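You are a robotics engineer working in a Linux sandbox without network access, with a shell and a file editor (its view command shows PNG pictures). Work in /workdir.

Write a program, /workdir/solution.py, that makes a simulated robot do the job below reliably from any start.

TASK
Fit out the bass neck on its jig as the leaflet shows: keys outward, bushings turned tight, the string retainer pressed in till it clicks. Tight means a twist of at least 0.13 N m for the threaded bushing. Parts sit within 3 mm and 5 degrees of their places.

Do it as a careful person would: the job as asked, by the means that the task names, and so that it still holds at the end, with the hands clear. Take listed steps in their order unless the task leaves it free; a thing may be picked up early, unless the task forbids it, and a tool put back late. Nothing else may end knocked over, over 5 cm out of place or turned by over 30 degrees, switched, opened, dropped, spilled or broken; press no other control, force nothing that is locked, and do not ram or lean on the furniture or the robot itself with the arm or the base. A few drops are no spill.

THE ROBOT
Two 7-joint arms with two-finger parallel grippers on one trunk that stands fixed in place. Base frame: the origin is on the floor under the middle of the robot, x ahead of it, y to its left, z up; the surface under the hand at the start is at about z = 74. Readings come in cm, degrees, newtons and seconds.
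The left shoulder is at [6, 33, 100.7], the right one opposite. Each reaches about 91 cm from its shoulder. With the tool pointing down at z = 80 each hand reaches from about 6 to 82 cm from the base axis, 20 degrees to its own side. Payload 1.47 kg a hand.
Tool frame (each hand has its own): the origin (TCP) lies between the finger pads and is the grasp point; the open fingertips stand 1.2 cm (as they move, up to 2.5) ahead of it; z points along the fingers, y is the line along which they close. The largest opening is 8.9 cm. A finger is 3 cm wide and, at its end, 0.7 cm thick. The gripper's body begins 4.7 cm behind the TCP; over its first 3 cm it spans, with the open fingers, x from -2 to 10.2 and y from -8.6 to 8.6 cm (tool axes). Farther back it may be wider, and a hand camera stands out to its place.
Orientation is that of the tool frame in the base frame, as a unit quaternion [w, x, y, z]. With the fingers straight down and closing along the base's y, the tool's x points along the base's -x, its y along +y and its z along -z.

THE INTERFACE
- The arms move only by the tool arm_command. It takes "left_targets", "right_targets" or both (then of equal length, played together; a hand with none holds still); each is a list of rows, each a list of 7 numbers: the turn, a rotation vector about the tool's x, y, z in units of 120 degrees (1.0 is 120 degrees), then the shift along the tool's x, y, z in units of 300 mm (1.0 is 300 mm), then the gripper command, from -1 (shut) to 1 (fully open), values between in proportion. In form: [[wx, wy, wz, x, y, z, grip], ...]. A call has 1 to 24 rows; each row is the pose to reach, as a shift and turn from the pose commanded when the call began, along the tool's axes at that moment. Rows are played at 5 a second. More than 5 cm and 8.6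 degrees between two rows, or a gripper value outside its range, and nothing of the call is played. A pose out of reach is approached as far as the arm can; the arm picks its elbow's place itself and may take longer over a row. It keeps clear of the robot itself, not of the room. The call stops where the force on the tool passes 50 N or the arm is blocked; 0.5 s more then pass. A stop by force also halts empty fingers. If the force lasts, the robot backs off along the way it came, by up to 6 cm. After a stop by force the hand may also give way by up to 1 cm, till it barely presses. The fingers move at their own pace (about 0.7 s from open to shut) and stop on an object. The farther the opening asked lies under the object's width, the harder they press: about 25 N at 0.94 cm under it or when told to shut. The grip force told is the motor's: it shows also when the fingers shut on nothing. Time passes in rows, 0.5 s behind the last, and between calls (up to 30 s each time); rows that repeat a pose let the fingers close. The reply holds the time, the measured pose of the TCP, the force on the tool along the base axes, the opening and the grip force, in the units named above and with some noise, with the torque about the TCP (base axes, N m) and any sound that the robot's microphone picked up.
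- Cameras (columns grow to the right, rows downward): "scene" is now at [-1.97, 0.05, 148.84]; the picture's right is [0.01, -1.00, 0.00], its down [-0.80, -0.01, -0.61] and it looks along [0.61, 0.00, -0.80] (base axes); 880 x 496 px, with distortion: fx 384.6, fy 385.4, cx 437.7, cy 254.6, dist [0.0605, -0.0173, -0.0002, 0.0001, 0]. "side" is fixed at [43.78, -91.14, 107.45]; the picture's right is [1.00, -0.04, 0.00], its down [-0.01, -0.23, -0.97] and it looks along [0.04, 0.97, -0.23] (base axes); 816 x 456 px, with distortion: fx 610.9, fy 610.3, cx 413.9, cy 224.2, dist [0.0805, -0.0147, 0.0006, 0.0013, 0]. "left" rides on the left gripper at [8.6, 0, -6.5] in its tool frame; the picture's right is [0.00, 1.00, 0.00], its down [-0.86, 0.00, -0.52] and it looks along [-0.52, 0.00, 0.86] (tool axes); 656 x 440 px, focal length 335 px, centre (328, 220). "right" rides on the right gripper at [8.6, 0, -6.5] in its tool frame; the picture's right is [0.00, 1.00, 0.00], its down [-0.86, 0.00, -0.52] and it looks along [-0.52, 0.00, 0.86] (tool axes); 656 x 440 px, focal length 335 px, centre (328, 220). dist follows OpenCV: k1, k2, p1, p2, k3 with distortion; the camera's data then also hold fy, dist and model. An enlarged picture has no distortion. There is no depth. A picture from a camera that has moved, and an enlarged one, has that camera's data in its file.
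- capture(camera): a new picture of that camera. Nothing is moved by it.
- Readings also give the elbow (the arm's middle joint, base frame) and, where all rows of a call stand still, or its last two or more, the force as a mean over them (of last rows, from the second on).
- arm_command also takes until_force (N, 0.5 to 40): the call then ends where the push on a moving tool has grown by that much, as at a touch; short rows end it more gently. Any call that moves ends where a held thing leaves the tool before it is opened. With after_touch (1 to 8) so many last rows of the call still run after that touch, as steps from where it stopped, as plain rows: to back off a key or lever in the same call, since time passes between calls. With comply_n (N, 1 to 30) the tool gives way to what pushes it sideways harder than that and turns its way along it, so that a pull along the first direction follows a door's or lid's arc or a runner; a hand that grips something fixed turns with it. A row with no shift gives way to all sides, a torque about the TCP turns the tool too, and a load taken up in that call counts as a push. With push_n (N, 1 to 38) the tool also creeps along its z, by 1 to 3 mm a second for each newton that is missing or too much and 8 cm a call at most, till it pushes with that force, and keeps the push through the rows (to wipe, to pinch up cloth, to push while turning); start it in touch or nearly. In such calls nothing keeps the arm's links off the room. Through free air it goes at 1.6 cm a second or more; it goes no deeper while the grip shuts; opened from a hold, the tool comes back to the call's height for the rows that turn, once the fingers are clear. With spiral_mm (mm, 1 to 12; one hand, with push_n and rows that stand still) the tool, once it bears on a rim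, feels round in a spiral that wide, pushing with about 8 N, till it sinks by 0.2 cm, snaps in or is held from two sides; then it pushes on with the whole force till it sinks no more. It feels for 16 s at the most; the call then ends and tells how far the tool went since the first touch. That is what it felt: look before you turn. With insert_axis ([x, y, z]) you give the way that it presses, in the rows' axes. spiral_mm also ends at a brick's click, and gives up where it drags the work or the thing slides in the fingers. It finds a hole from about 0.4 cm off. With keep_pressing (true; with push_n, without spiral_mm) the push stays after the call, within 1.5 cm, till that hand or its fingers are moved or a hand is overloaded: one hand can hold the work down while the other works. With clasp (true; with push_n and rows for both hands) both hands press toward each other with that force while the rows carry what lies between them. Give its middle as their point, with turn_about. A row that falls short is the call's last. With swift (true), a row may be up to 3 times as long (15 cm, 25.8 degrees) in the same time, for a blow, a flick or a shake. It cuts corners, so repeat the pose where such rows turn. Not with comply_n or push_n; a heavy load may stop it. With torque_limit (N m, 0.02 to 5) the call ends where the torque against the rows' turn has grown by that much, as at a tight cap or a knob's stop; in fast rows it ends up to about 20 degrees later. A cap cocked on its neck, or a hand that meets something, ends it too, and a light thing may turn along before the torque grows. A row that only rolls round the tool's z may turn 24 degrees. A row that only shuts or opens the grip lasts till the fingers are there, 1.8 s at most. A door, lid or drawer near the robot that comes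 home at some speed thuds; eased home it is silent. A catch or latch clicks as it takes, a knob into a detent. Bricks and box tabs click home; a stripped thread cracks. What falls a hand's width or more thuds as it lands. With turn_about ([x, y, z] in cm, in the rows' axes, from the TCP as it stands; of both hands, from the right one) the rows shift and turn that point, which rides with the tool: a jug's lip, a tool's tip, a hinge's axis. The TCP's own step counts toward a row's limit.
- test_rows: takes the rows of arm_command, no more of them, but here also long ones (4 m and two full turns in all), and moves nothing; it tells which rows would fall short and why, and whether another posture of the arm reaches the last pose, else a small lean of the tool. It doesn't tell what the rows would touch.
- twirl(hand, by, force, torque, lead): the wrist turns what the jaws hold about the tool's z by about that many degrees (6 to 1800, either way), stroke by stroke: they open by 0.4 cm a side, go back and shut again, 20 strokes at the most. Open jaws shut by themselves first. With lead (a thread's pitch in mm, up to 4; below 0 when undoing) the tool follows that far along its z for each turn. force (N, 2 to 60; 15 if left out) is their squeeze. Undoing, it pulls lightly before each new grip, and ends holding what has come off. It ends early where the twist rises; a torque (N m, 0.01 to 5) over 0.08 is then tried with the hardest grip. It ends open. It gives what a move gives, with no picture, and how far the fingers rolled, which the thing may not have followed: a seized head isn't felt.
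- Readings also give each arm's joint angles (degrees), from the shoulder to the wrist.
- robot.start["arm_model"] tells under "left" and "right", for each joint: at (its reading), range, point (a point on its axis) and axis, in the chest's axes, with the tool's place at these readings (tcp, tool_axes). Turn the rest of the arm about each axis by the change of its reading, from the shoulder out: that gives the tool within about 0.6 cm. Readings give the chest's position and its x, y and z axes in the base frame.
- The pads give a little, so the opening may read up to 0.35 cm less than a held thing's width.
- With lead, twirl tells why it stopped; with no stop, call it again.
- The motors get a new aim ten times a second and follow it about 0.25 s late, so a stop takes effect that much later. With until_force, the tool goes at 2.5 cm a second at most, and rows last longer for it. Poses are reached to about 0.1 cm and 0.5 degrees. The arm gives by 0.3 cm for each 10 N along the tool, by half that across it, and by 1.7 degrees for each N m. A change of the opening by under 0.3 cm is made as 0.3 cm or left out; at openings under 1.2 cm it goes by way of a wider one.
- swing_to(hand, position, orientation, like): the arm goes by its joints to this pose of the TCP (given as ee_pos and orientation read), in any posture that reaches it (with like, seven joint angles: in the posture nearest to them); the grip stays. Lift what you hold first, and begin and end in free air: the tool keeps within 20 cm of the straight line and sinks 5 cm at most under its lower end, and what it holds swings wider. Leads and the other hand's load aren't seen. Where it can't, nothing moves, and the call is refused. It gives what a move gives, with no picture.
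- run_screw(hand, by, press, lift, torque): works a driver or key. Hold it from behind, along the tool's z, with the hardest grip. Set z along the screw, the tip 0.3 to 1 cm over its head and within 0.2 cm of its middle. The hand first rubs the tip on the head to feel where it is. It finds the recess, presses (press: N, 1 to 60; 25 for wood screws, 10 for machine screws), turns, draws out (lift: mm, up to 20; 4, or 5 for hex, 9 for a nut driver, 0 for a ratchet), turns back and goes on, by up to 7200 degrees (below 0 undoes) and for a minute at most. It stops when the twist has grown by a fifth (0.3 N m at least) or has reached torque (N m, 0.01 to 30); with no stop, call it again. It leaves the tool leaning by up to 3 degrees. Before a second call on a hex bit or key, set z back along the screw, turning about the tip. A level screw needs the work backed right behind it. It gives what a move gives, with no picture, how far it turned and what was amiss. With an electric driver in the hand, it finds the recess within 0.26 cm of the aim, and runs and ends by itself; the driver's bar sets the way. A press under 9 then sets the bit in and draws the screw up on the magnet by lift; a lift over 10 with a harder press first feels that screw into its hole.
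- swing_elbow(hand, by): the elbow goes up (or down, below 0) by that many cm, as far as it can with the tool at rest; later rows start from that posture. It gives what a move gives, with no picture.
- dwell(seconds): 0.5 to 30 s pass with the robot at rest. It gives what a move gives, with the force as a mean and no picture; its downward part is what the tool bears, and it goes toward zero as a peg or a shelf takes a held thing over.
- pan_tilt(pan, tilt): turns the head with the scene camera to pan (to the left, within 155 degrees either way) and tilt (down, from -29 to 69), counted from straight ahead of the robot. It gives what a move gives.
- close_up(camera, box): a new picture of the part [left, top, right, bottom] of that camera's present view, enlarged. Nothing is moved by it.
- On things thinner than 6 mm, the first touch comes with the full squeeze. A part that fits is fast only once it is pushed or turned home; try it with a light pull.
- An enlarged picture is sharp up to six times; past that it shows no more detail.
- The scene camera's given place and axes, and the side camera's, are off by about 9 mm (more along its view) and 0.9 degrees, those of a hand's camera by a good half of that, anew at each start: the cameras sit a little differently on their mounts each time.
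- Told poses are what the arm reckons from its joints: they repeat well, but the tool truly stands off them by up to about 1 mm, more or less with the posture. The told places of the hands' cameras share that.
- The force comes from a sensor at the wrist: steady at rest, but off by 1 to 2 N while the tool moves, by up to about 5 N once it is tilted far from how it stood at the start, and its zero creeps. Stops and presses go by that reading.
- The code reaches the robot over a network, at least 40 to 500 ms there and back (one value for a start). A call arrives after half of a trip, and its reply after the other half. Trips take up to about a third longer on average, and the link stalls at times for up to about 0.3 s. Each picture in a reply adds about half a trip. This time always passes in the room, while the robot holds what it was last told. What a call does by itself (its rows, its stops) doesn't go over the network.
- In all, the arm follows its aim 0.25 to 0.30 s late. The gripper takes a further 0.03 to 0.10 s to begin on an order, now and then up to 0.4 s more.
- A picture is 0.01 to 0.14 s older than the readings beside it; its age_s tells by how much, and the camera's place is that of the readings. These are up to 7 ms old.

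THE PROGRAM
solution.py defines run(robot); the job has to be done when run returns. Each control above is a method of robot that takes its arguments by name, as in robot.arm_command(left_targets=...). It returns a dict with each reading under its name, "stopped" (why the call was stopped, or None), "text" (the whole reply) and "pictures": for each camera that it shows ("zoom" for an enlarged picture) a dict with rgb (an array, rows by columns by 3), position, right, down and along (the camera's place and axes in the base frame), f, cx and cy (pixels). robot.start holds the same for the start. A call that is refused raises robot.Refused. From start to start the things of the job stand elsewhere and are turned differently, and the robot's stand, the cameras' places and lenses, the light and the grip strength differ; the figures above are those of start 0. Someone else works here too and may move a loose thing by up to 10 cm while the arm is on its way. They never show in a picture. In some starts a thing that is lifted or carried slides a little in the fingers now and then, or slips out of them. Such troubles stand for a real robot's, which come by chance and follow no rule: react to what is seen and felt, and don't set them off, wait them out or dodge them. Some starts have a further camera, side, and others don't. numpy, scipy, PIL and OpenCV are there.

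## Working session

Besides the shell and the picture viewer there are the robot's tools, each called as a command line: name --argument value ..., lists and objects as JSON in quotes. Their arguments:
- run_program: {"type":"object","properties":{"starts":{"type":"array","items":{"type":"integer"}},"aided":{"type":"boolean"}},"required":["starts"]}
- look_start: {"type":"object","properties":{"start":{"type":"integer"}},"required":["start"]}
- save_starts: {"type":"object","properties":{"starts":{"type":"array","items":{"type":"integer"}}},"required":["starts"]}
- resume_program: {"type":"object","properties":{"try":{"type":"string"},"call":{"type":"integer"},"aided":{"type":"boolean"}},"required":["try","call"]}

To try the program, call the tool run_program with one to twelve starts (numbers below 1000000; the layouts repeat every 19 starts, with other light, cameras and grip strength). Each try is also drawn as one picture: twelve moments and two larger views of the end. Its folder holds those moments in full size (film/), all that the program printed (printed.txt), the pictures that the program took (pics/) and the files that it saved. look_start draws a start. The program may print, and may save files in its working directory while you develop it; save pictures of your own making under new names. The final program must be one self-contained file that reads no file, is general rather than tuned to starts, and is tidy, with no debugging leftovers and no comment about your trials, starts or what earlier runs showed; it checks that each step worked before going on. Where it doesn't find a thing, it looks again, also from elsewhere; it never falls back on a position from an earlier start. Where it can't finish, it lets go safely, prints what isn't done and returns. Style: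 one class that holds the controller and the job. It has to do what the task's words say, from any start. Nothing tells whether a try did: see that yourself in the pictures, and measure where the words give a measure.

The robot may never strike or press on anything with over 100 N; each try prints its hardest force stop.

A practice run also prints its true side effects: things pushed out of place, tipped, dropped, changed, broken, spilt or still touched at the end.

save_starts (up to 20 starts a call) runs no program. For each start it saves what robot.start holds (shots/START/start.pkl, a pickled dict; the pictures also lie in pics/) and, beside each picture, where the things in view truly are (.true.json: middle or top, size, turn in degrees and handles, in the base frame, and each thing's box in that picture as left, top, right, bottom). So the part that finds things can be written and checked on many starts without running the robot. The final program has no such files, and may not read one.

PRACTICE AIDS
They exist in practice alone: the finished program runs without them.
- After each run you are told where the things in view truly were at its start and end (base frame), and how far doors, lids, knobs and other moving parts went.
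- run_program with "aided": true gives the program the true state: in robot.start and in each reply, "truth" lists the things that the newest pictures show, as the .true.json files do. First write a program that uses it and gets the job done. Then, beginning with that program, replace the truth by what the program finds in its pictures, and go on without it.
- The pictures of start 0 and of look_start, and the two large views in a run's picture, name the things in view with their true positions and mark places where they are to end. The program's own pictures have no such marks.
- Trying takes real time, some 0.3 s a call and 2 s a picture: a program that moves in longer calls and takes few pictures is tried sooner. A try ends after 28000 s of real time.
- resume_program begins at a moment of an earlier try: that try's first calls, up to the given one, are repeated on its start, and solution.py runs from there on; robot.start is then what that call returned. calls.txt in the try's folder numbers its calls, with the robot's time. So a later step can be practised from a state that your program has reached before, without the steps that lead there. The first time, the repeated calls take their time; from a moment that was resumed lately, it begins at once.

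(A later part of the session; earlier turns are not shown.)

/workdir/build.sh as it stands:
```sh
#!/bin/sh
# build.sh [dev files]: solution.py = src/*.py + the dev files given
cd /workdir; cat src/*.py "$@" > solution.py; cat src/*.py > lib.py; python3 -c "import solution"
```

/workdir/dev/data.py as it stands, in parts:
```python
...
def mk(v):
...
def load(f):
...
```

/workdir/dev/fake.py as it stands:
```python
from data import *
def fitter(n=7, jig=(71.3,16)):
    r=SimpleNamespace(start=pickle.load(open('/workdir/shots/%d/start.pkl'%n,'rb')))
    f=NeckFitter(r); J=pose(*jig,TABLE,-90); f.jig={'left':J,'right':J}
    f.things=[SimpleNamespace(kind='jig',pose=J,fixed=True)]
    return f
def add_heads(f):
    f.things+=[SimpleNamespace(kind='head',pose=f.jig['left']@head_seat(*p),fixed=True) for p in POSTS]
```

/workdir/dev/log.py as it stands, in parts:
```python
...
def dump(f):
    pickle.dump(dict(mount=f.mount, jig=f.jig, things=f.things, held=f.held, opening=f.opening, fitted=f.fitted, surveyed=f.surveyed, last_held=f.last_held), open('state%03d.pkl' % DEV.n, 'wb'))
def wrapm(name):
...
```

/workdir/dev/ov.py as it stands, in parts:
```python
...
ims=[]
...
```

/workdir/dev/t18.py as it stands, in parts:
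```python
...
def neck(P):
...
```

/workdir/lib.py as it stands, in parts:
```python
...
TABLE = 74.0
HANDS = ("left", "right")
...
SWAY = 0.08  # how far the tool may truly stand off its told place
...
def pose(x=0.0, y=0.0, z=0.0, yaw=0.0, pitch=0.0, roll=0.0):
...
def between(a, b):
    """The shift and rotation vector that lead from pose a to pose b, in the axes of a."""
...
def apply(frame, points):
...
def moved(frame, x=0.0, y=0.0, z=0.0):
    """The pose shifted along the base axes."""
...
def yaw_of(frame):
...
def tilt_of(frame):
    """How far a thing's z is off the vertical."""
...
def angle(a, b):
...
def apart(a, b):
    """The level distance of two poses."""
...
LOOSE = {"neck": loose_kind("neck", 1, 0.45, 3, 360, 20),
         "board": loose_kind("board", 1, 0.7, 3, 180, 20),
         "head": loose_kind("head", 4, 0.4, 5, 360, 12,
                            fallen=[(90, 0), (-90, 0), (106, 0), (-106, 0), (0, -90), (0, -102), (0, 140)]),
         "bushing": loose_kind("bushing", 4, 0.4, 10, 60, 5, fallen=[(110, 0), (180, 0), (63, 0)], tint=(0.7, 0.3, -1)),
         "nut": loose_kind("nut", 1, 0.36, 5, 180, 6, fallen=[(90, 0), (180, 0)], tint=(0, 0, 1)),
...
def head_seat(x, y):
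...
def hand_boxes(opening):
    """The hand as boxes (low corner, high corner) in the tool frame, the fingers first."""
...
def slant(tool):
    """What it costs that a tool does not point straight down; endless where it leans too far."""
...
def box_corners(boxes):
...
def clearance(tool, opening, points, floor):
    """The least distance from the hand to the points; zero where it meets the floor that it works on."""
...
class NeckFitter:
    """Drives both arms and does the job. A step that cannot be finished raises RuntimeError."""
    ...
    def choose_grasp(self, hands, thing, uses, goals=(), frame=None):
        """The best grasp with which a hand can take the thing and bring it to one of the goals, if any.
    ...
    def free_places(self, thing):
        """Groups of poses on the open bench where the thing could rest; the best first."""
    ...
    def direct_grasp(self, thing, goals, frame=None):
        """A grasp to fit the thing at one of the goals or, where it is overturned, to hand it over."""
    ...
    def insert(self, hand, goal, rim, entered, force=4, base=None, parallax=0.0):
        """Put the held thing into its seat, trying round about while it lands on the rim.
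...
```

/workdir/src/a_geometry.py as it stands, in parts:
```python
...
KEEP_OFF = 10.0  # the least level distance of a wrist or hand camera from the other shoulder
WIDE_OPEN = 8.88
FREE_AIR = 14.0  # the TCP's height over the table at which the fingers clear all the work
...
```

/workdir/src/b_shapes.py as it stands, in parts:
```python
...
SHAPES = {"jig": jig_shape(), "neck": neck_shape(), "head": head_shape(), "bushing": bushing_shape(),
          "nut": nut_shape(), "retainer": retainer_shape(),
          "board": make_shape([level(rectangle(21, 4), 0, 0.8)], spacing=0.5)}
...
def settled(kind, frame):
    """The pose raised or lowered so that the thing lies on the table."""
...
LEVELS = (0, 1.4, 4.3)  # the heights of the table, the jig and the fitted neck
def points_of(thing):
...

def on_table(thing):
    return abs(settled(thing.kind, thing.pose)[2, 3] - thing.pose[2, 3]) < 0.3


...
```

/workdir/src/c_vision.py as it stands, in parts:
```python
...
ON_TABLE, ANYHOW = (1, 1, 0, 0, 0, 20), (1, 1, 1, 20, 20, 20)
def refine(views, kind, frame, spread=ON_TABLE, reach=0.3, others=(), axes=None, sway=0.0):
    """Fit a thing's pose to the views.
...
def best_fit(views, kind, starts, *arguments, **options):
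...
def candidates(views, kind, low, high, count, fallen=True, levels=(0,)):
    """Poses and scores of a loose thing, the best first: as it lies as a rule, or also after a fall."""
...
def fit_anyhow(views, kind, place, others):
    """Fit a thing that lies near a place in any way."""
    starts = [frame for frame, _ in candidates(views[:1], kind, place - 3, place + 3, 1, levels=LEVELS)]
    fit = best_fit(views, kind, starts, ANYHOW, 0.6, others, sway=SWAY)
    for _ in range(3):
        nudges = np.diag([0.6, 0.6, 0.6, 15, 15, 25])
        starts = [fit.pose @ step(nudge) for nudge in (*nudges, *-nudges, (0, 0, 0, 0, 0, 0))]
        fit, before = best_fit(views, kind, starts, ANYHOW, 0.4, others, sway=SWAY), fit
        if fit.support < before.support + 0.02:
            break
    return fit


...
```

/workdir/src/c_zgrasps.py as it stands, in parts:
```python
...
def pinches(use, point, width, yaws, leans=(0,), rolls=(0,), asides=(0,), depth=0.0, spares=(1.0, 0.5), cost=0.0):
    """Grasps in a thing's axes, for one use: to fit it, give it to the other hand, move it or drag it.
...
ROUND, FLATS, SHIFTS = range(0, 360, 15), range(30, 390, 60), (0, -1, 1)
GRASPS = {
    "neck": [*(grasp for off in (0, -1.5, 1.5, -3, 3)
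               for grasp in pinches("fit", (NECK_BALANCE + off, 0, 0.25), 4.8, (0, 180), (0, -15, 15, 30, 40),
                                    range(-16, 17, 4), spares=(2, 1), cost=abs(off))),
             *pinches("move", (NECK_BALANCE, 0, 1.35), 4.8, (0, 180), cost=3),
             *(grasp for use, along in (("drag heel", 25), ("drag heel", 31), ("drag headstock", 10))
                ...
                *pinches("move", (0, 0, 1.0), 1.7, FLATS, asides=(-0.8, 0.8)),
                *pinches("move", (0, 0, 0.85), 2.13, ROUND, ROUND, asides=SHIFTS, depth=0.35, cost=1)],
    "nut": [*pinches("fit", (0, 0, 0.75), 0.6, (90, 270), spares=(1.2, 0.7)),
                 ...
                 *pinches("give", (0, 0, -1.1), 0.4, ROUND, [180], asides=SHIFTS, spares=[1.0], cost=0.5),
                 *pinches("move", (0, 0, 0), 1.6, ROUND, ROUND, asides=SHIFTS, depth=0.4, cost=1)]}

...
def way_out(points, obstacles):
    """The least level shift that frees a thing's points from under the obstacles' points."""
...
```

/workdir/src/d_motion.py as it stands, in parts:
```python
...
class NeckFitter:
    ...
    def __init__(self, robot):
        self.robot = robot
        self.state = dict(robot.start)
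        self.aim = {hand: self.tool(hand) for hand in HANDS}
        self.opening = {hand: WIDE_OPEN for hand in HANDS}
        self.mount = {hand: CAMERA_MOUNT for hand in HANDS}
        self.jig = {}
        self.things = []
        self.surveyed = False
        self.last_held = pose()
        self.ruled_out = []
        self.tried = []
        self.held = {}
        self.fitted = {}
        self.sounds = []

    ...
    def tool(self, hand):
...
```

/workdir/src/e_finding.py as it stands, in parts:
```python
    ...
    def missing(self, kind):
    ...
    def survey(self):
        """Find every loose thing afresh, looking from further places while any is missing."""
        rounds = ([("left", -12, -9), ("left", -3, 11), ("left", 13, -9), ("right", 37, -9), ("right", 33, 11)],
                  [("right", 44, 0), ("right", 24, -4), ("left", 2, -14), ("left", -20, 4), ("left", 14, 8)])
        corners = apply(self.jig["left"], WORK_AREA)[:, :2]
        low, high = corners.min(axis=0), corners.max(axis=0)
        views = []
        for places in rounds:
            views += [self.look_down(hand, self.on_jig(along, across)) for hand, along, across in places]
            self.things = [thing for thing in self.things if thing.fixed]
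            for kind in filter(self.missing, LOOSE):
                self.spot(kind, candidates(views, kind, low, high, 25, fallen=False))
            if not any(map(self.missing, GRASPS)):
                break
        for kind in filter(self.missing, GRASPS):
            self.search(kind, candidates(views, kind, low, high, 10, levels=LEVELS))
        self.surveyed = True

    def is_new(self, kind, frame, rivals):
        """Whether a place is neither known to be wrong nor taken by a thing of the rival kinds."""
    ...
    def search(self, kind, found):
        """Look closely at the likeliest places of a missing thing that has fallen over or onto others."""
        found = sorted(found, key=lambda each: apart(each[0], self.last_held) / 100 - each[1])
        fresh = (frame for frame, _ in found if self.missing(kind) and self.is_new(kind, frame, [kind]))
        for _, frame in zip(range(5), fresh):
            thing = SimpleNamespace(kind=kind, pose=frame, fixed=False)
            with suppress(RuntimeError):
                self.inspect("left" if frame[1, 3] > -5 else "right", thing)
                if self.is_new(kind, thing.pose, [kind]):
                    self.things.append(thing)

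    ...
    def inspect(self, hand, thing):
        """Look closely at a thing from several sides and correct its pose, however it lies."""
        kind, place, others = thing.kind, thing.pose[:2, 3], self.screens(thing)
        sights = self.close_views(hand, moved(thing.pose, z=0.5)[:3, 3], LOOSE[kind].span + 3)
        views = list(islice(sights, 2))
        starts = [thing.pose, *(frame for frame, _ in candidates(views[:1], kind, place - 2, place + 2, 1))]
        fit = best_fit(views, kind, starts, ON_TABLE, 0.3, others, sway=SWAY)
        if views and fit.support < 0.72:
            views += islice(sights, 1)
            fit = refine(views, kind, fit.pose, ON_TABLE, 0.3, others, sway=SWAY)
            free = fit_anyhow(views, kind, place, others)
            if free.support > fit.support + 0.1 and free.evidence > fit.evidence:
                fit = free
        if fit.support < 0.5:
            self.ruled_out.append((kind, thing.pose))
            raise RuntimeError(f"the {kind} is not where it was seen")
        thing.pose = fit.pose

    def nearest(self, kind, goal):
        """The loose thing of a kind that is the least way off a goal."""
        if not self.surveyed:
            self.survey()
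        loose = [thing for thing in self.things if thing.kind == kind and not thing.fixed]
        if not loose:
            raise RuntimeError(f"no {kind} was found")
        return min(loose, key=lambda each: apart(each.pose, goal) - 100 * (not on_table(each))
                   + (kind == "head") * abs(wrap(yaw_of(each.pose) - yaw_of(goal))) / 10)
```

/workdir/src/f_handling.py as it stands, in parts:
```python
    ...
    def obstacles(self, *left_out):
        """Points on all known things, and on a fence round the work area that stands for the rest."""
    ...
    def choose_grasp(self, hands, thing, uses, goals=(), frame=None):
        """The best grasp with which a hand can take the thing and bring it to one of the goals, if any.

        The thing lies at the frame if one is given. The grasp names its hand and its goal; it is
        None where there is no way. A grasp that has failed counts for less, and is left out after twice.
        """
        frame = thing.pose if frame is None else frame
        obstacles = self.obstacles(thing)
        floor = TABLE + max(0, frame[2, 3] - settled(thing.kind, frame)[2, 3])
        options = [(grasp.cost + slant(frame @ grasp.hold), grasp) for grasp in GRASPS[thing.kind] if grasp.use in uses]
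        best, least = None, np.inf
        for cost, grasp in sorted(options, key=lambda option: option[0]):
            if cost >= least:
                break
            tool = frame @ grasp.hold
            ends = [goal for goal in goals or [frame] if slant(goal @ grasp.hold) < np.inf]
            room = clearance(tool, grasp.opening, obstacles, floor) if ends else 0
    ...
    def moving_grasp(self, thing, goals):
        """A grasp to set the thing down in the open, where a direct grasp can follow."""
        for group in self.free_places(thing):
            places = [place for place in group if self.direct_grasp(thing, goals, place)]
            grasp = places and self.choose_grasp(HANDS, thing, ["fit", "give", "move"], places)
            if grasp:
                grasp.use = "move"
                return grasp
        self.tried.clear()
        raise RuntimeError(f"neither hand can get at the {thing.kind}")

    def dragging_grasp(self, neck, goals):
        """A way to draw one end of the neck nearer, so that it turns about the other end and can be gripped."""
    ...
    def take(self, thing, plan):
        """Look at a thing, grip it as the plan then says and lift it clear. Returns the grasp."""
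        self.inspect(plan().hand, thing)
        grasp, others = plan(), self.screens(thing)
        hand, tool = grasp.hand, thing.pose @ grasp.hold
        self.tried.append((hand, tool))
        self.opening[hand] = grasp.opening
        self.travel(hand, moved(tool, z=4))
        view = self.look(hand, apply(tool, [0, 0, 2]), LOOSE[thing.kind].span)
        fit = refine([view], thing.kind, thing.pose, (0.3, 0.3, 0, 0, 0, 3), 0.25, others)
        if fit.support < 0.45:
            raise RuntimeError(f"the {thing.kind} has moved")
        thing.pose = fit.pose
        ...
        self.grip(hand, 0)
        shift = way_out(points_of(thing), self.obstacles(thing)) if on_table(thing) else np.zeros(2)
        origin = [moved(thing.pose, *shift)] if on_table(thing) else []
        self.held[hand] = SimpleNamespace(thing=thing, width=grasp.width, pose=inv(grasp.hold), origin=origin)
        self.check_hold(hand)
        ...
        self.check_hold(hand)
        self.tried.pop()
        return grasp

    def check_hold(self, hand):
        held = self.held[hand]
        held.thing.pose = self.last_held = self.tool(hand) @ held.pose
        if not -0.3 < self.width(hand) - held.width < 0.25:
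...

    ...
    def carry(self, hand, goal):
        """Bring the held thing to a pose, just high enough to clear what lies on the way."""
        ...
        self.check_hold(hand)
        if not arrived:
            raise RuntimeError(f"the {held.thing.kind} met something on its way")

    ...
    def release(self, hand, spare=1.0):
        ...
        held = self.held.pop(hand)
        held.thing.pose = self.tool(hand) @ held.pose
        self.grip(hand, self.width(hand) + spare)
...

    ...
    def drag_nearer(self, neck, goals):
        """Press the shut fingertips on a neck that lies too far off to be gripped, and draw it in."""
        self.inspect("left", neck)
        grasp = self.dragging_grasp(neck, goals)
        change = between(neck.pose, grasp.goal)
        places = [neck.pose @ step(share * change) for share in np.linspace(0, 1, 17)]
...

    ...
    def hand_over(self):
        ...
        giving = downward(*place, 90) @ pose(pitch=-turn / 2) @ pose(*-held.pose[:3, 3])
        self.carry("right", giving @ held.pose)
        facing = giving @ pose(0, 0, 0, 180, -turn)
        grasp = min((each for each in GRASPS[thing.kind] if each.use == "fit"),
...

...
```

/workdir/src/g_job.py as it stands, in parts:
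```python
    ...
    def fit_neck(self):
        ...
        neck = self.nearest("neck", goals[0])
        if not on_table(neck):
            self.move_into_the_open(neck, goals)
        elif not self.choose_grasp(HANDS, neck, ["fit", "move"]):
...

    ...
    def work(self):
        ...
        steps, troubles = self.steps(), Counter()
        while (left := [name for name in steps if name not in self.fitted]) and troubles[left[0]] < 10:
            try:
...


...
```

```bash
cd /workdir && ./lg 22:14 "DROPPED nut" 170 | sed '/== fit_retainer/,$d' | grep -v "things\|== " | head -40; ./lg 22:18 "DROPPED nut" 170 | grep "fit take\|inspect" | head -6; cd dev; python3 ov.py 22:18 3 400 $(cd ../runs/022_start18; for f in f*nut_0.pkl; do python3 -c "
import pickle,sys; sys.path.insert(0,'/workdir')
d=pickle.load(open('$f','rb'))
if d['who']=='take': print('${f%.pkl}')"; done | sed -n 2,4p)
```

```text
 DROPPED nut at [61.33 8.81 85.92] [('bone n', [61.3, 8.8, 78.7], -90.0, 0)]
nut: the nut is not properly in the fingers
#356 1236s call2<grip l n=2 [61.33 8.81 85.92] yaw 179.9 tilt 0.1 w 1.00 F [0.4, 0.5, 0.0] 
#357 1237s call2<move l n=2 [61.28 8.78 88.07] yaw 179.9 tilt 0.1 w 1.00 F [0.4, 0.3, -0.1] 
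 best inspect nut [381, 383] sup 0.96 ev 20 [61.23 8.83 79.5 ] yaw 90.1 tilt 180 d [-0.01 -0.01 0 0 0 -0.11]
 plan nut give right w 4.4 o 5.4 lean 0 roll 0 to [61.23 8.83 79.5 ] tilt 180 0.1s
 best inspect nut [386, 388] sup 0.87 ev 18 [61.21 8.87 79.5 ] yaw 90.1 tilt 180 d [-0.05 0.02 0 0. 0 0.06]
 plan nut give right w 4.4 o 5.4 lean 0 roll 0 to [61.21 8.87 79.5 ] tilt 180 0.1s
#390 1331s call2<move r n=2 [61.16 8.84 85.06] yaw -89.8 tilt 0.2 w 5.40 F [0.4, 0.5, -0.2] 
 fit take nut [391] sup 0.88 ev 9 [61.22 9.01 79.5 ] yaw 90.0 tilt 180 d [-0.14 -0.01 0 0. 0 0.09]
#392 1334s call2<move r n=3 {'uf': 5} [61.19 8.98 81.03] yaw -89.8 tilt 0.2 w 5.40 F [0.4, 0.7, -0.3] 
#393 1336s call2<grip r n=2 [61.2 8.98 81.06] yaw -90.0 tilt 0.2 w 4.40 F [0.5, 0.6, -0.3] 
#394 1337s call2<move r n=3 [61.18 8.98 82.27] yaw -89.8 tilt 0.2 w 4.40 F [0.4, 0.6, -0.3] 
#395 1340s call2<move r n=24 [59.8 7.58 83.74] yaw -113.4 tilt 11.8 w 4.40 F [0.6, 0.6, 0.2] 
 {'right hand out of reach, approached as far as the arm can': 'row 7 (row 7: the arm is stretched; short by 0.4 cm and 5.0 degrees)'}
#396 1340s call2<move r n=24 [59.75 7.54 83.8 ] yaw -113.8 tilt 11.7 w 4.40 F [0.5, 0.4, -0.2] 
 {'right hand out of reach, approached as far as the arm can': 'row 1 (row 1: the arm is stretched; short by 0.6 cm and 7.0 degrees)'}
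#397 1341s call2<move r n=24 [59.64 7.43 83.83] yaw -114.3 tilt 11.8 w 4.40 F [0.4, 0.5, 0.0] 
 {'right hand out of reach, approached as far as the arm can': 'row 1 (row 1: the arm is stretched; short by 0.7 cm and 7.0 degrees)'}
#398 1343s call2<grip l n=2 [ 32.02 44.91 102.02] yaw 120.0 tilt 0.2 w 2.40 F [0.3, 0.2, -0.2] 
nut: the left hand cannot reach [60. 8. 72.]
#399 1346s call2<move r n=15 [46.27 2.01 78.5 ] yaw -179.8 tilt 0.2 w 4.40 F [0.3, 0.8, -0.2] 
#400 1348s call2<move r n=2 [46.28 2.03 78.16] yaw -179.8 tilt 0.2 w 4.40 F [0.3, 0.5, -0.1] 
#401 1350s call2<move r n=9 {'uf': 4} [46.35 2.04 76.97] yaw -179.8 tilt 0.2 w 4.40 F [0.4, 0.6, 0.0] r7 TOUCH
 -> lower 0.22
#402 1351s call2<grip r n=2 [46.36 2.04 76.97] yaw -179.8 tilt 0.2 w 5.40 F [0.4, 0.5, -0.3] 
#403 1352s call2<move r n=4 [46.28 2.01 88.01] yaw -179.8 tilt 0.2 w 5.40 F [0.2, 0.5, -0.3] 
 plan nut fit left w 0.6 o 1.8 lean 0 roll 0 to [61.27 8.82 78.08] tilt 0 0.0s
 best inspect nut [418, 420] sup 1.00 ev 37 [46.1 2.08 74. ] yaw 0.3 tilt 0 d [0.01 0.01 0 0. 0 0.33]
 plan nut fit left w 0.6 o 1.8 lean 0 roll 0 to [61.27 8.82 78.08] tilt 0 0.1s
#422 1396s call2<move l n=3 [46.12 2.08 81.23] yaw 90.2 tilt 0.1 w 1.81 F [0.2, 0.1, -0.1] 
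 fit take nut [423] sup 0.99 ev 22 [46.13 2.11 74. ] yaw 0.3 tilt 0 d [0.03 0.04 0 0. 0 0.01]
#424 1399s call2<move l n=3 {'uf': 5} [46.12 2.12 77.24] yaw 90.6 tilt 0.2 w 1.81 F [0.2, 0.2, -0.2] 
#425 1400s call2<grip l n=2 [46.11 2.13 77.23] yaw 90.6 tilt 0.2 w 0.59 F [0.6, 0.4, -0.1] 
#426 1402s call2<move l n=3 [46.09 2.16 78.43] yaw 90.6 tilt 0.2 w 0.59 F [0.4, 0.6, -0.2] 
#427 1406s call2<move l n=16 [61.28 8.89 82.91] yaw 179.9 tilt 0.2 w 0.59 F [0.5, 0.7, -0.1] 
 fit sight_held nut [428] sup 0.92 ev 8 [61.31 8.88 79.68] yaw 89.7 tilt 0 d [ 0.03 0 0 0 0. 0.16]
 best sight_held nut [428] sup 0.92 ev 7 [61.31 8.88 79.68] yaw 89.7 tilt 0 d [ 0.04 0 0 0.34 0.46 0.19]
 fit insert neck [428] sup 0.69 ev 14 [61.3 16.06 76.6 ] yaw -90.0 tilt 0 d [-0.02 0.02 0 0. 0 0.06]
#429 1407s call2<move l n=2 [61.31 8.85 82.27] yaw -179.7 tilt 0.2 w 0.59 F [-0.1, 0.6, 0.0] 
 best inspect nut [365, 367] sup 0.93 ev 24 [49.28 4.34 79.5 ] yaw 61.8 tilt 180 d [-0.03 0.07 0 0 0 -1.79]
 best inspect nut [370, 372] sup 0.81 ev 16 [49.49 4.21 79.5 ] yaw 61.8 tilt 180 d [ 0.01 -0.24 0 0. 0 0.02]
 fit take nut [375] sup 0.39 ev -3 [49.49 4.38 79.5 ] yaw 61.8 tilt 180 d [-0.15 0.07 0 0 0 -0.02]
 best inspect nut [401, 403] sup 0.93 ev 24 [49.3 4.32 79.5 ] yaw 61.9 tilt 180 d [-0.14 0.11 0 0 0 -1.86]
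 best inspect nut [406, 408] sup 0.77 ev 14 [49.5 4.21 79.5 ] yaw 61.8 tilt 180 d [ 0.01 -0.23 0 0. 0 0.08]
 fit take nut [411] sup 0.44 ev -2 [49.49 4.35 79.5 ] yaw 61.8 tilt 180 d [-0.12 0.08 0 0 0 0 ]
```

View /tmp/a.png

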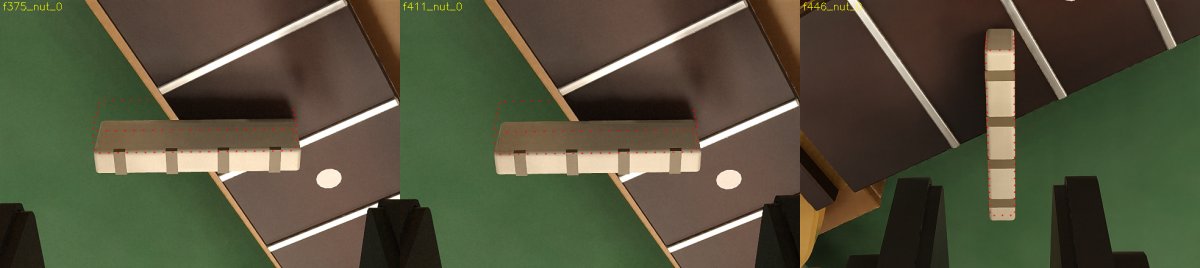

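```bash
cd /workdir && cat > dev/edit.py <<'E'
def sub(f,a,b):
    f='/workdir/src/'+f; s=open(f).read(); assert s.count(a)==1,(f,a,s.count(a)); open(f,'w').write(s.replace(a,b))
E
cd dev && python3 - <<'E'
from edit import sub
sub('c_vision.py','''    fit = best_fit(views, kind, starts, ANYHOW, 0.6, others, sway=SWAY)
    for _ in range(3):
        nudges = np.diag([0.6, 0.6, 0.6, 15, 15, 25])
''','''    fit = best_fit(views, kind, starts, ANYHOW, 0.6, others, sway=SWAY)
    radii = [norm(np.delete(SHAPES[kind].corners, axis, axis=1), axis=1).max() for axis in range(3)]
    nudges = np.diag([0.6, 0.6, 0.6, *np.minimum(70 / np.array(radii), [15, 15, 25])])
    for _ in range(4):
''')
sub('e_finding.py','''        if views and fit.support < 0.72:
''','''        if views and (fit.support < 0.72 or not on_table(kind, fit.pose)):
''')
sub('e_finding.py','''            fit = refine(views, kind, fit.pose, ON_TABLE, 0.3, others, sway=SWAY)
            free = fit_anyhow(views, kind, place, others)
            if free.support > fit.support + 0.1 and free.evidence > fit.evidence:
                fit = free
        if fit.support < 0.5:
''','''            spread = ON_TABLE if on_table(kind, fit.pose) else ANYHOW
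            fit = refine(views, kind, fit.pose, spread, 0.3, others, sway=SWAY)
            free = fit_anyhow(views, kind, place, others)
            if free.evidence > fit.evidence and (spread == ANYHOW or free.support > fit.support + 0.1):
                fit = free
        if fit.support < 0.6:
''')
sub('b_shapes.py','''def on_table(thing):
    return abs(settled(thing.kind, thing.pose)[2, 3] - thing.pose[2, 3]) < 0.3
''','''def off_table(kind, frame):
    """How far the thing's lowest point is over the table; zero where it rests on the table."""
    gap = frame[2, 3] - settled(kind, frame)[2, 3]
    return gap if gap > 0.3 else 0.0
''')
sub('e_finding.py','or not on_table(kind, fit.pose)','or off_table(kind, fit.pose)')
sub('e_finding.py','spread = ON_TABLE if on_table(kind, fit.pose) else ANYHOW','spread = ANYHOW if off_table(kind, fit.pose) else ON_TABLE')
sub('e_finding.py','- 100 * (not on_table(each))','- 100 * off_table(kind, each.pose)')
sub('f_handling.py','floor = TABLE + max(0, frame[2, 3] - settled(thing.kind, frame)[2, 3])','floor = TABLE + off_table(thing.kind, frame)')
sub('f_handling.py','''        shift = way_out(points_of(thing), self.obstacles(thing)) if on_table(thing) else np.zeros(2)
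        origin = [moved(thing.pose, *shift)] if on_table(thing) else []
''','''        shift, origin = np.zeros(2), []
        if not off_table(thing.kind, thing.pose):
            shift = way_out(points_of(thing), self.obstacles(thing))
            origin = [moved(thing.pose, *shift)]
''')
sub('f_handling.py','''        self.tried.pop()
        return grasp''','''        self.tried.pop()
        self.ruled_out.clear()
        return grasp''')
sub('f_handling.py','held.thing.pose = self.last_held = self.tool(hand) @ held.pose','held.thing.pose = self.tool(hand) @ held.pose')
sub('d_motion.py','''        self.last_held = pose()
''','''        self.last_seen = {kind: [] for kind in GRASPS}
''')
sub('e_finding.py','''        views = []
        for places in rounds:''','''        views, before = [], [thing for thing in self.things if not thing.fixed]
        for places in rounds:''')
sub('e_finding.py','''            self.search(kind, candidates(views, kind, low, high, 10, levels=LEVELS))
''','''            lost = [thing.pose for thing in before if thing.kind == kind and self.is_new(kind, thing.pose, [kind])]
            self.last_seen[kind] = lost or self.last_seen[kind]
            self.search(kind, candidates(views, kind, low, high, 10, levels=LEVELS))
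''')
sub('e_finding.py','''        """Look closely at the likeliest places of a missing thing that has fallen over or onto others."""
        found = sorted(found, key=lambda each: apart(each[0], self.last_held) / 100 - each[1])
        fresh = (frame for frame, _ in found if self.missing(kind) and self.is_new(kind, frame, [kind]))
        for _, frame in zip(range(5), fresh):
''','''        """Look closely for a thing that has fallen over or onto others: where it was last, then round about."""
        last = self.last_seen[kind]
        found.sort(key=lambda each: min((apart(each[0], frame) for frame in last), default=0) / 60 - each[1])
        places = [frame for frame in last if not off_table(kind, frame) > LEVELS[1]] + [frame for frame, _ in found]
        for frame in islice((each for each in places if self.missing(kind) and self.is_new(kind, each, [kind])), 6):
''')
sub('g_job.py','''        if not on_table(neck):
''','''        self.inspect("left", neck)
        if off_table("neck", neck.pose) or tilt_of(neck.pose) > 2:
''')
sub('f_handling.py','''        self.inspect("left", neck)
        grasp = self.dragging_grasp(neck, goals)''','''        grasp = self.dragging_grasp(neck, goals)''')
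sub('c_zgrasps.py','''                *pinches("move", (0, 0, 0.85), 2.13, ROUND, ROUND, asides=SHIFTS, depth=0.35, cost=1)],''','''                *pinches("move", (0, 0, 0.85), 2.13, ROUND, ROUND, asides=SHIFTS, depth=0.35, cost=1),
                *pinches("move", (0, 0, 0.8), 1.6, ROUND, [0], (-110, -90, -66, 66, 90, 110), SHIFTS, 0.4, [1.2], 3)],''')
sub('c_zgrasps.py','''                 *pinches("move", (0, 0, 0), 1.6, ROUND, ROUND, asides=SHIFTS, depth=0.4, cost=1)]}''','''                 *pinches("move", (0, 0, 0), 1.6, ROUND, ROUND, asides=SHIFTS, depth=0.4, cost=1),
                 *pinches("move", (0, 0, -0.6), 2.0, ROUND, [0], (-90, 90), SHIFTS, depth=0.5, cost=4)]}''')
sub('f_handling.py','''        if not arrived:
            raise RuntimeError(f"the {held.thing.kind} met something on its way")''','''        if not arrived or norm(between(self.tool(hand), target)[:3]) > 1:
            raise RuntimeError(f"the {held.thing.kind} was held up on its way")''')
sub('f_handling.py','''        self.carry("right", giving @ held.pose)
''','''        if thing.pose[1, 3] > 0:
            self.carry("right", moved(thing.pose, *(place - thing.pose[:3, 3])))
        self.carry("right", giving @ held.pose)
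''')
E
cd ..; sed -i 's/, last_held=f.last_held//' dev/log.py; ./build.sh dev/log.py; cd dev; cat > t_any.py <<'E'
from fake import *
def views(r,ns): return [mk(pickle.load(open('../runs/%s/v%03d.pkl'%(r,n),'rb'))) for n in ns]
for r,n in (('022_start9',225),('022_start9',266),('022_start5',169),('020_start7',235),('022_start18',116)):
    d=pickle.load(open(sorted(glob.glob('../runs/%s/f%03d_*'%(r,n)))[0],'rb')); t=time.time()
    fit=fit_anyhow(views(r,d['views']),d['kind'],d['frame'][:2,3],d['others']); print(r,d['kind'],'%.2f'%fit.support,fit.pose[:3,3],'%.1f %.1f'%(yaw_of(fit.pose),tilt_of(fit.pose)),'%.0fs'%(time.time()-t))
for r,n in (('022_start18',367),('022_start14',383)):
    d=pickle.load(open(sorted(glob.glob('../runs/%s/f%03d_*'%(r,n)))[0],'rb')); t=time.time()
    fit=fit_anyhow(views(r,d['views']),d['kind'],d['frame'][:2,3],d['others']); print(r,d['kind'],'%.2f'%fit.support,fit.pose[:3,3],'%.1f %.1f'%(yaw_of(fit.pose),tilt_of(fit.pose)),'%.0fs'%(time.time()-t))
f=fitter(9); s=pickle.load(open('../runs/022_start9/state402.pkl','rb')); vars(f).update(s)
b=[t for t in f.things if t.kind=='bushing' and tilt_of(t.pose)>40][0]; t=time.time()
g=f.moving_grasp(b,[f.jig['left']@pose(2.5,-2.5,3.2,a) for a in range(0,360,60)]); T=b.pose@g.hold; print(g.hand,g.width,g.total,T[:3,3],yaw_of(T),angle(T[:3,2],[0,0,-1]),g.goal[:3,3],tilt_of(g.goal),time.time()-t)
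E
python3 t_any.py
```

```text
022_start9 neck 0.84 [51.45 10.96 76.71] -90.4 0.4 4s
022_start9 neck 0.84 [51.42 10.97 76.67] -90.8 0.4 4s
022_start5 neck 0.88 [ 53.54 -17.43  77.46] 103.0 4.8 5s
020_start7 neck 0.87 [67.79 14.06 77.83] -73.3 5.4 3s
022_start18 head 0.87 [46.03 10.87 75.38] -78.8 21.8 10s
022_start18 nut 0.98 [49.28  4.34 78.63] 61.8 1.4 1s
022_start14 nut 0.97 [61.21  8.8  78.08] 90.1 1.2 1sTraceback (most recent call last):
  File "/workdir/dev/t_any.py", line 11, in <module>
    g=f.moving_grasp(b,[f.jig['left']@pose(2.5,-2.5,3.2,a) for a in range(0,360,60)]); T=b.pose@g.hold; print(g.hand,g.width,g.total,T[:3,3],yaw_of(T),angle(T[:3,2],[0,0,-1]),g.goal[:3,3],tilt_of(g.goal),time.time()-t)
  File "/workdir/lib.py", line 1046, in moving_grasp
    raise RuntimeError(f"neither hand can get at the {thing.kind}")
RuntimeError: neither hand can get at the bushing
```

```bash
cd /workdir/dev && python3 - <<'E'
from edit import sub
sub('e_finding.py','if not off_table(kind, frame) > LEVELS[1]]','if off_table(kind, frame) < LEVELS[1]]')
E
cd ..; ./build.sh dev/log.py; cd dev; cat > t_b.py <<'E'
from fake import *
f=fitter(9); s=pickle.load(open('../runs/022_start9/state402.pkl','rb')); vars(f).update(s)
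b=[t for t in f.things if t.kind=='bushing' and tilt_of(t.pose)>40][0]; O=f.obstacles(b)
print(b.pose, off_table('bushing',b.pose))
R=[]
for g in GRASPS['bushing']:
    T=b.pose@g.hold
    if slant(T)<np.inf:
        R.append((clearance(T,g.opening,O,TABLE),clearance(T,g.opening,O,TABLE-1),slant(T),g.width,g.opening,g.cost,yaw_of(T),apply(T,box_corners(hand_boxes(g.opening)))[:,2].min()))
R=np.array(R); print(len(R)); print(R[np.argsort(-R[:,0]+R[:,2]/20)][:8])
goals=[f.jig['left']@pose(2.5,-2.5,3.2,a) for a in range(0,360,60)]
for group in f.free_places(b):
    places=[p for p in group if f.direct_grasp(b,goals,p)]
    print(round(tilt_of(group[0])),group[0][:2,3],len(places), places and f.choose_grasp(HANDS,b,['fit','give','move'],places) is not None)
E
python3 t_b.py
```

```text
[[ 0.39 -0.1   0.92 42.99]
 [ 0.47  0.88 -0.1   5.57]
 [-0.8   0.46  0.39 74.47]
 [ 0.    0.    0.    1.  ]] 0.0
598
[[  0.15   0.15   0.37   1.6    2.8    3.4   84.04  74.38]
 [  0.15   0.15   0.37   1.6    2.8    3.4  -95.96  74.38]
 [  0.     0.     0.37   1.6    2.8    3.4   84.04  74.39]
 [  0.     0.     0.37   1.6    2.8    2.4   84.04  74.38]
 [  0.     0.     0.37   1.6    2.8    2.4  -95.96  74.38]
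 [  0.     0.     0.37   1.6    2.8    3.4  -95.96  74.39]
 [  0.     0.     0.53   2.13   2.63   1.75  -5.97  74.41]
 [  0.     0.     0.53   2.13   3.13   1.5   -5.97  74.45]]
0 [36.23  1.04] 8 False
0 [38.23  1.03] 8 False
0 [36.22 -0.96] 8 False
110 [36.23  1.04] 7 False
110 [38.23  1.03] 7 False
110 [36.22 -0.96] 7 False
180 [36.23  1.04] 8 False
180 [38.23  1.03] 8 False
180 [36.22 -0.96] 8 False
63 [36.23  1.04] 0 []
63 [38.23  1.03] 0 []
63 [36.22 -0.96] 0 []
67 [36.23  1.04] 0 []
67 [38.23  1.03] 0 []
67 [36.22 -0.96] 0 []
```

```bash
cd /workdir/dev && python3 - <<'E'
from edit import sub
sub('f_handling.py','''        """A grasp to set the thing down in the open, where a direct grasp can follow."""
        for group in self.free_places(thing):
            places = [place for place in group if self.direct_grasp(thing, goals, place)]
''','''        """A grasp to set the thing down in the open, if possible so that a direct grasp can follow."""
        for anyhow, group in product((False, True), self.free_places(thing)):
            places = [place for place in group if anyhow or self.direct_grasp(thing, goals, place)]
''')
E
cd ..; ./build.sh dev/log.py; cd dev; python3 t_any.py | tail -1; cat > t_open.py <<'E'
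# every resting of every part in the open: is there a way on?
from fake import *
f=fitter(9,(51.3,11)); add_heads(f); J=f.jig['left']
G=dict(head=[J@head_seat(2.5,2.5)],bushing=[J@pose(2.5,-2.5,3.2,a) for a in range(0,360,60)],nut=[J@pose(7.2,0,4,a) for a in (0,180)],retainer=[J@pose(4.9,0,4.7,a) for a in ROUND])
f.things=f.things[:1]
for kind in G:
    for R in LOOSE[kind].restings+([settled(kind,pose(pitch=67))] if kind=='bushing' else []):
        out=[]
        for yaw in (10,100,190,280):
            th=SimpleNamespace(kind=kind,pose=pose(38,8,0,yaw)@R,fixed=False); f.things.append(th); s=''
            for k in range(4):
                try: g=f.direct_grasp(th,G[kind]) or f.moving_grasp(th,G[kind])
                except RuntimeError: s+='X'; break
                s+=g.use[0]+g.hand[0]
                if g.use!='move': break
                th.pose=g.goal; s+='%d,'%tilt_of(g.goal)
            out.append(s); f.things.pop()
        print(kind,round(tilt_of(R)),out,flush=True)
E
python3 t_open.py
```

```text
left 1.6 5.728518328600509 [43.66  4.49 76.87] 84.03676209477169 1.190667884206364 [36.23  1.04 74.67] 67.17254591343422 10.101279735565186
head 0 ['fl', 'fl', 'fl', 'fl']
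head 90 ['ml0,fl', 'ml0,fl', 'ml0,fl', 'ml0,fl']
head 90 ['ml0,fl', 'ml0,fl', 'ml0,fl', 'ml0,fl']
head 106 ['X', 'mr89,mr0,fl', 'mr89,mr0,fl', 'mr89,ml0,fl']
head 106 ['mr89,mr0,fl', 'mr89,ml0,fl', 'X', 'mr89,mr0,fl']
head 90 ['ml0,fl', 'ml0,fl', 'ml0,fl', 'ml0,fl']
head 102 ['ml89,ml0,fl', 'ml89,ml0,fl', 'ml89,ml0,fl', 'ml89,ml0,fl']
head 140 ['ml140,ml140,ml140,ml140,', 'ml140,ml140,ml140,ml140,', 'ml140,ml140,ml140,ml140,', 'ml140,ml140,ml140,ml140,']
bushing 0 ['fl', 'fl', 'fl', 'fl']
bushing 110 ['gr', 'gr', 'gr', 'gr']
bushing 180 ['gr', 'gr', 'gr', 'gr']
bushing 63 ['mr0,fl', 'mr0,fl', 'mr0,fl', 'mr0,fl']
bushing 67 ['mr0,fl', 'mr0,fl', 'mr0,fl', 'mr0,fl']
nut 0 ['fl', 'fl', 'fl', 'fl']
nut 90 ['gr', 'gr', 'gr', 'gr']
nut 180 ['gr', 'gr', 'gr', 'gr']
retainer 90 ['gr', 'gr', 'gr', 'gr']
retainer 180 ['gr', 'gr', 'gr', 'gr']
retainer 62 ['ml89,gr', 'ml89,gr', 'ml89,gr', 'ml89,gr']
```

```bash
cd /workdir
cat > dev/s1.py <<'E'
SEED = 0
def SCHEDULE(s):
    if s in (3, 5, 9): return dict(neck=(1, (.55, 1)), bushing=(3, (.7, 1)))
    return dict(head=(2, (.4, .9)), neck=(1, (.5, .95)), bushing=(1, (.4, .9)))
E
cat >> dev/x_drop.py <<'E'
_steps = NeckFitter.steps
NeckFitter.steps = lambda self: {k: v for k, v in _steps(self).items() if k not in SKIP}
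E
echo "SKIP = ('nut', 'retainer', 'tightening 1', 'tightening 2', 'tightening 3', 'tightening 4', 'bushing 4')" >> dev/s1.py
sed -i 's/troubles\[left\[0\]\] < 10/troubles[left[0]] < TRIES/' src/g_job.py; sed -i 's/^WIDE_OPEN = 8.88/WIDE_OPEN = 8.88\nTRIES = 10  # how often a step is begun before it is given up/' src/a_geometry.py; echo "TRIES = 4" >> dev/s1.py
./build.sh dev/log.py dev/s1.py dev/x_drop.py
```

```text
(no output)
```

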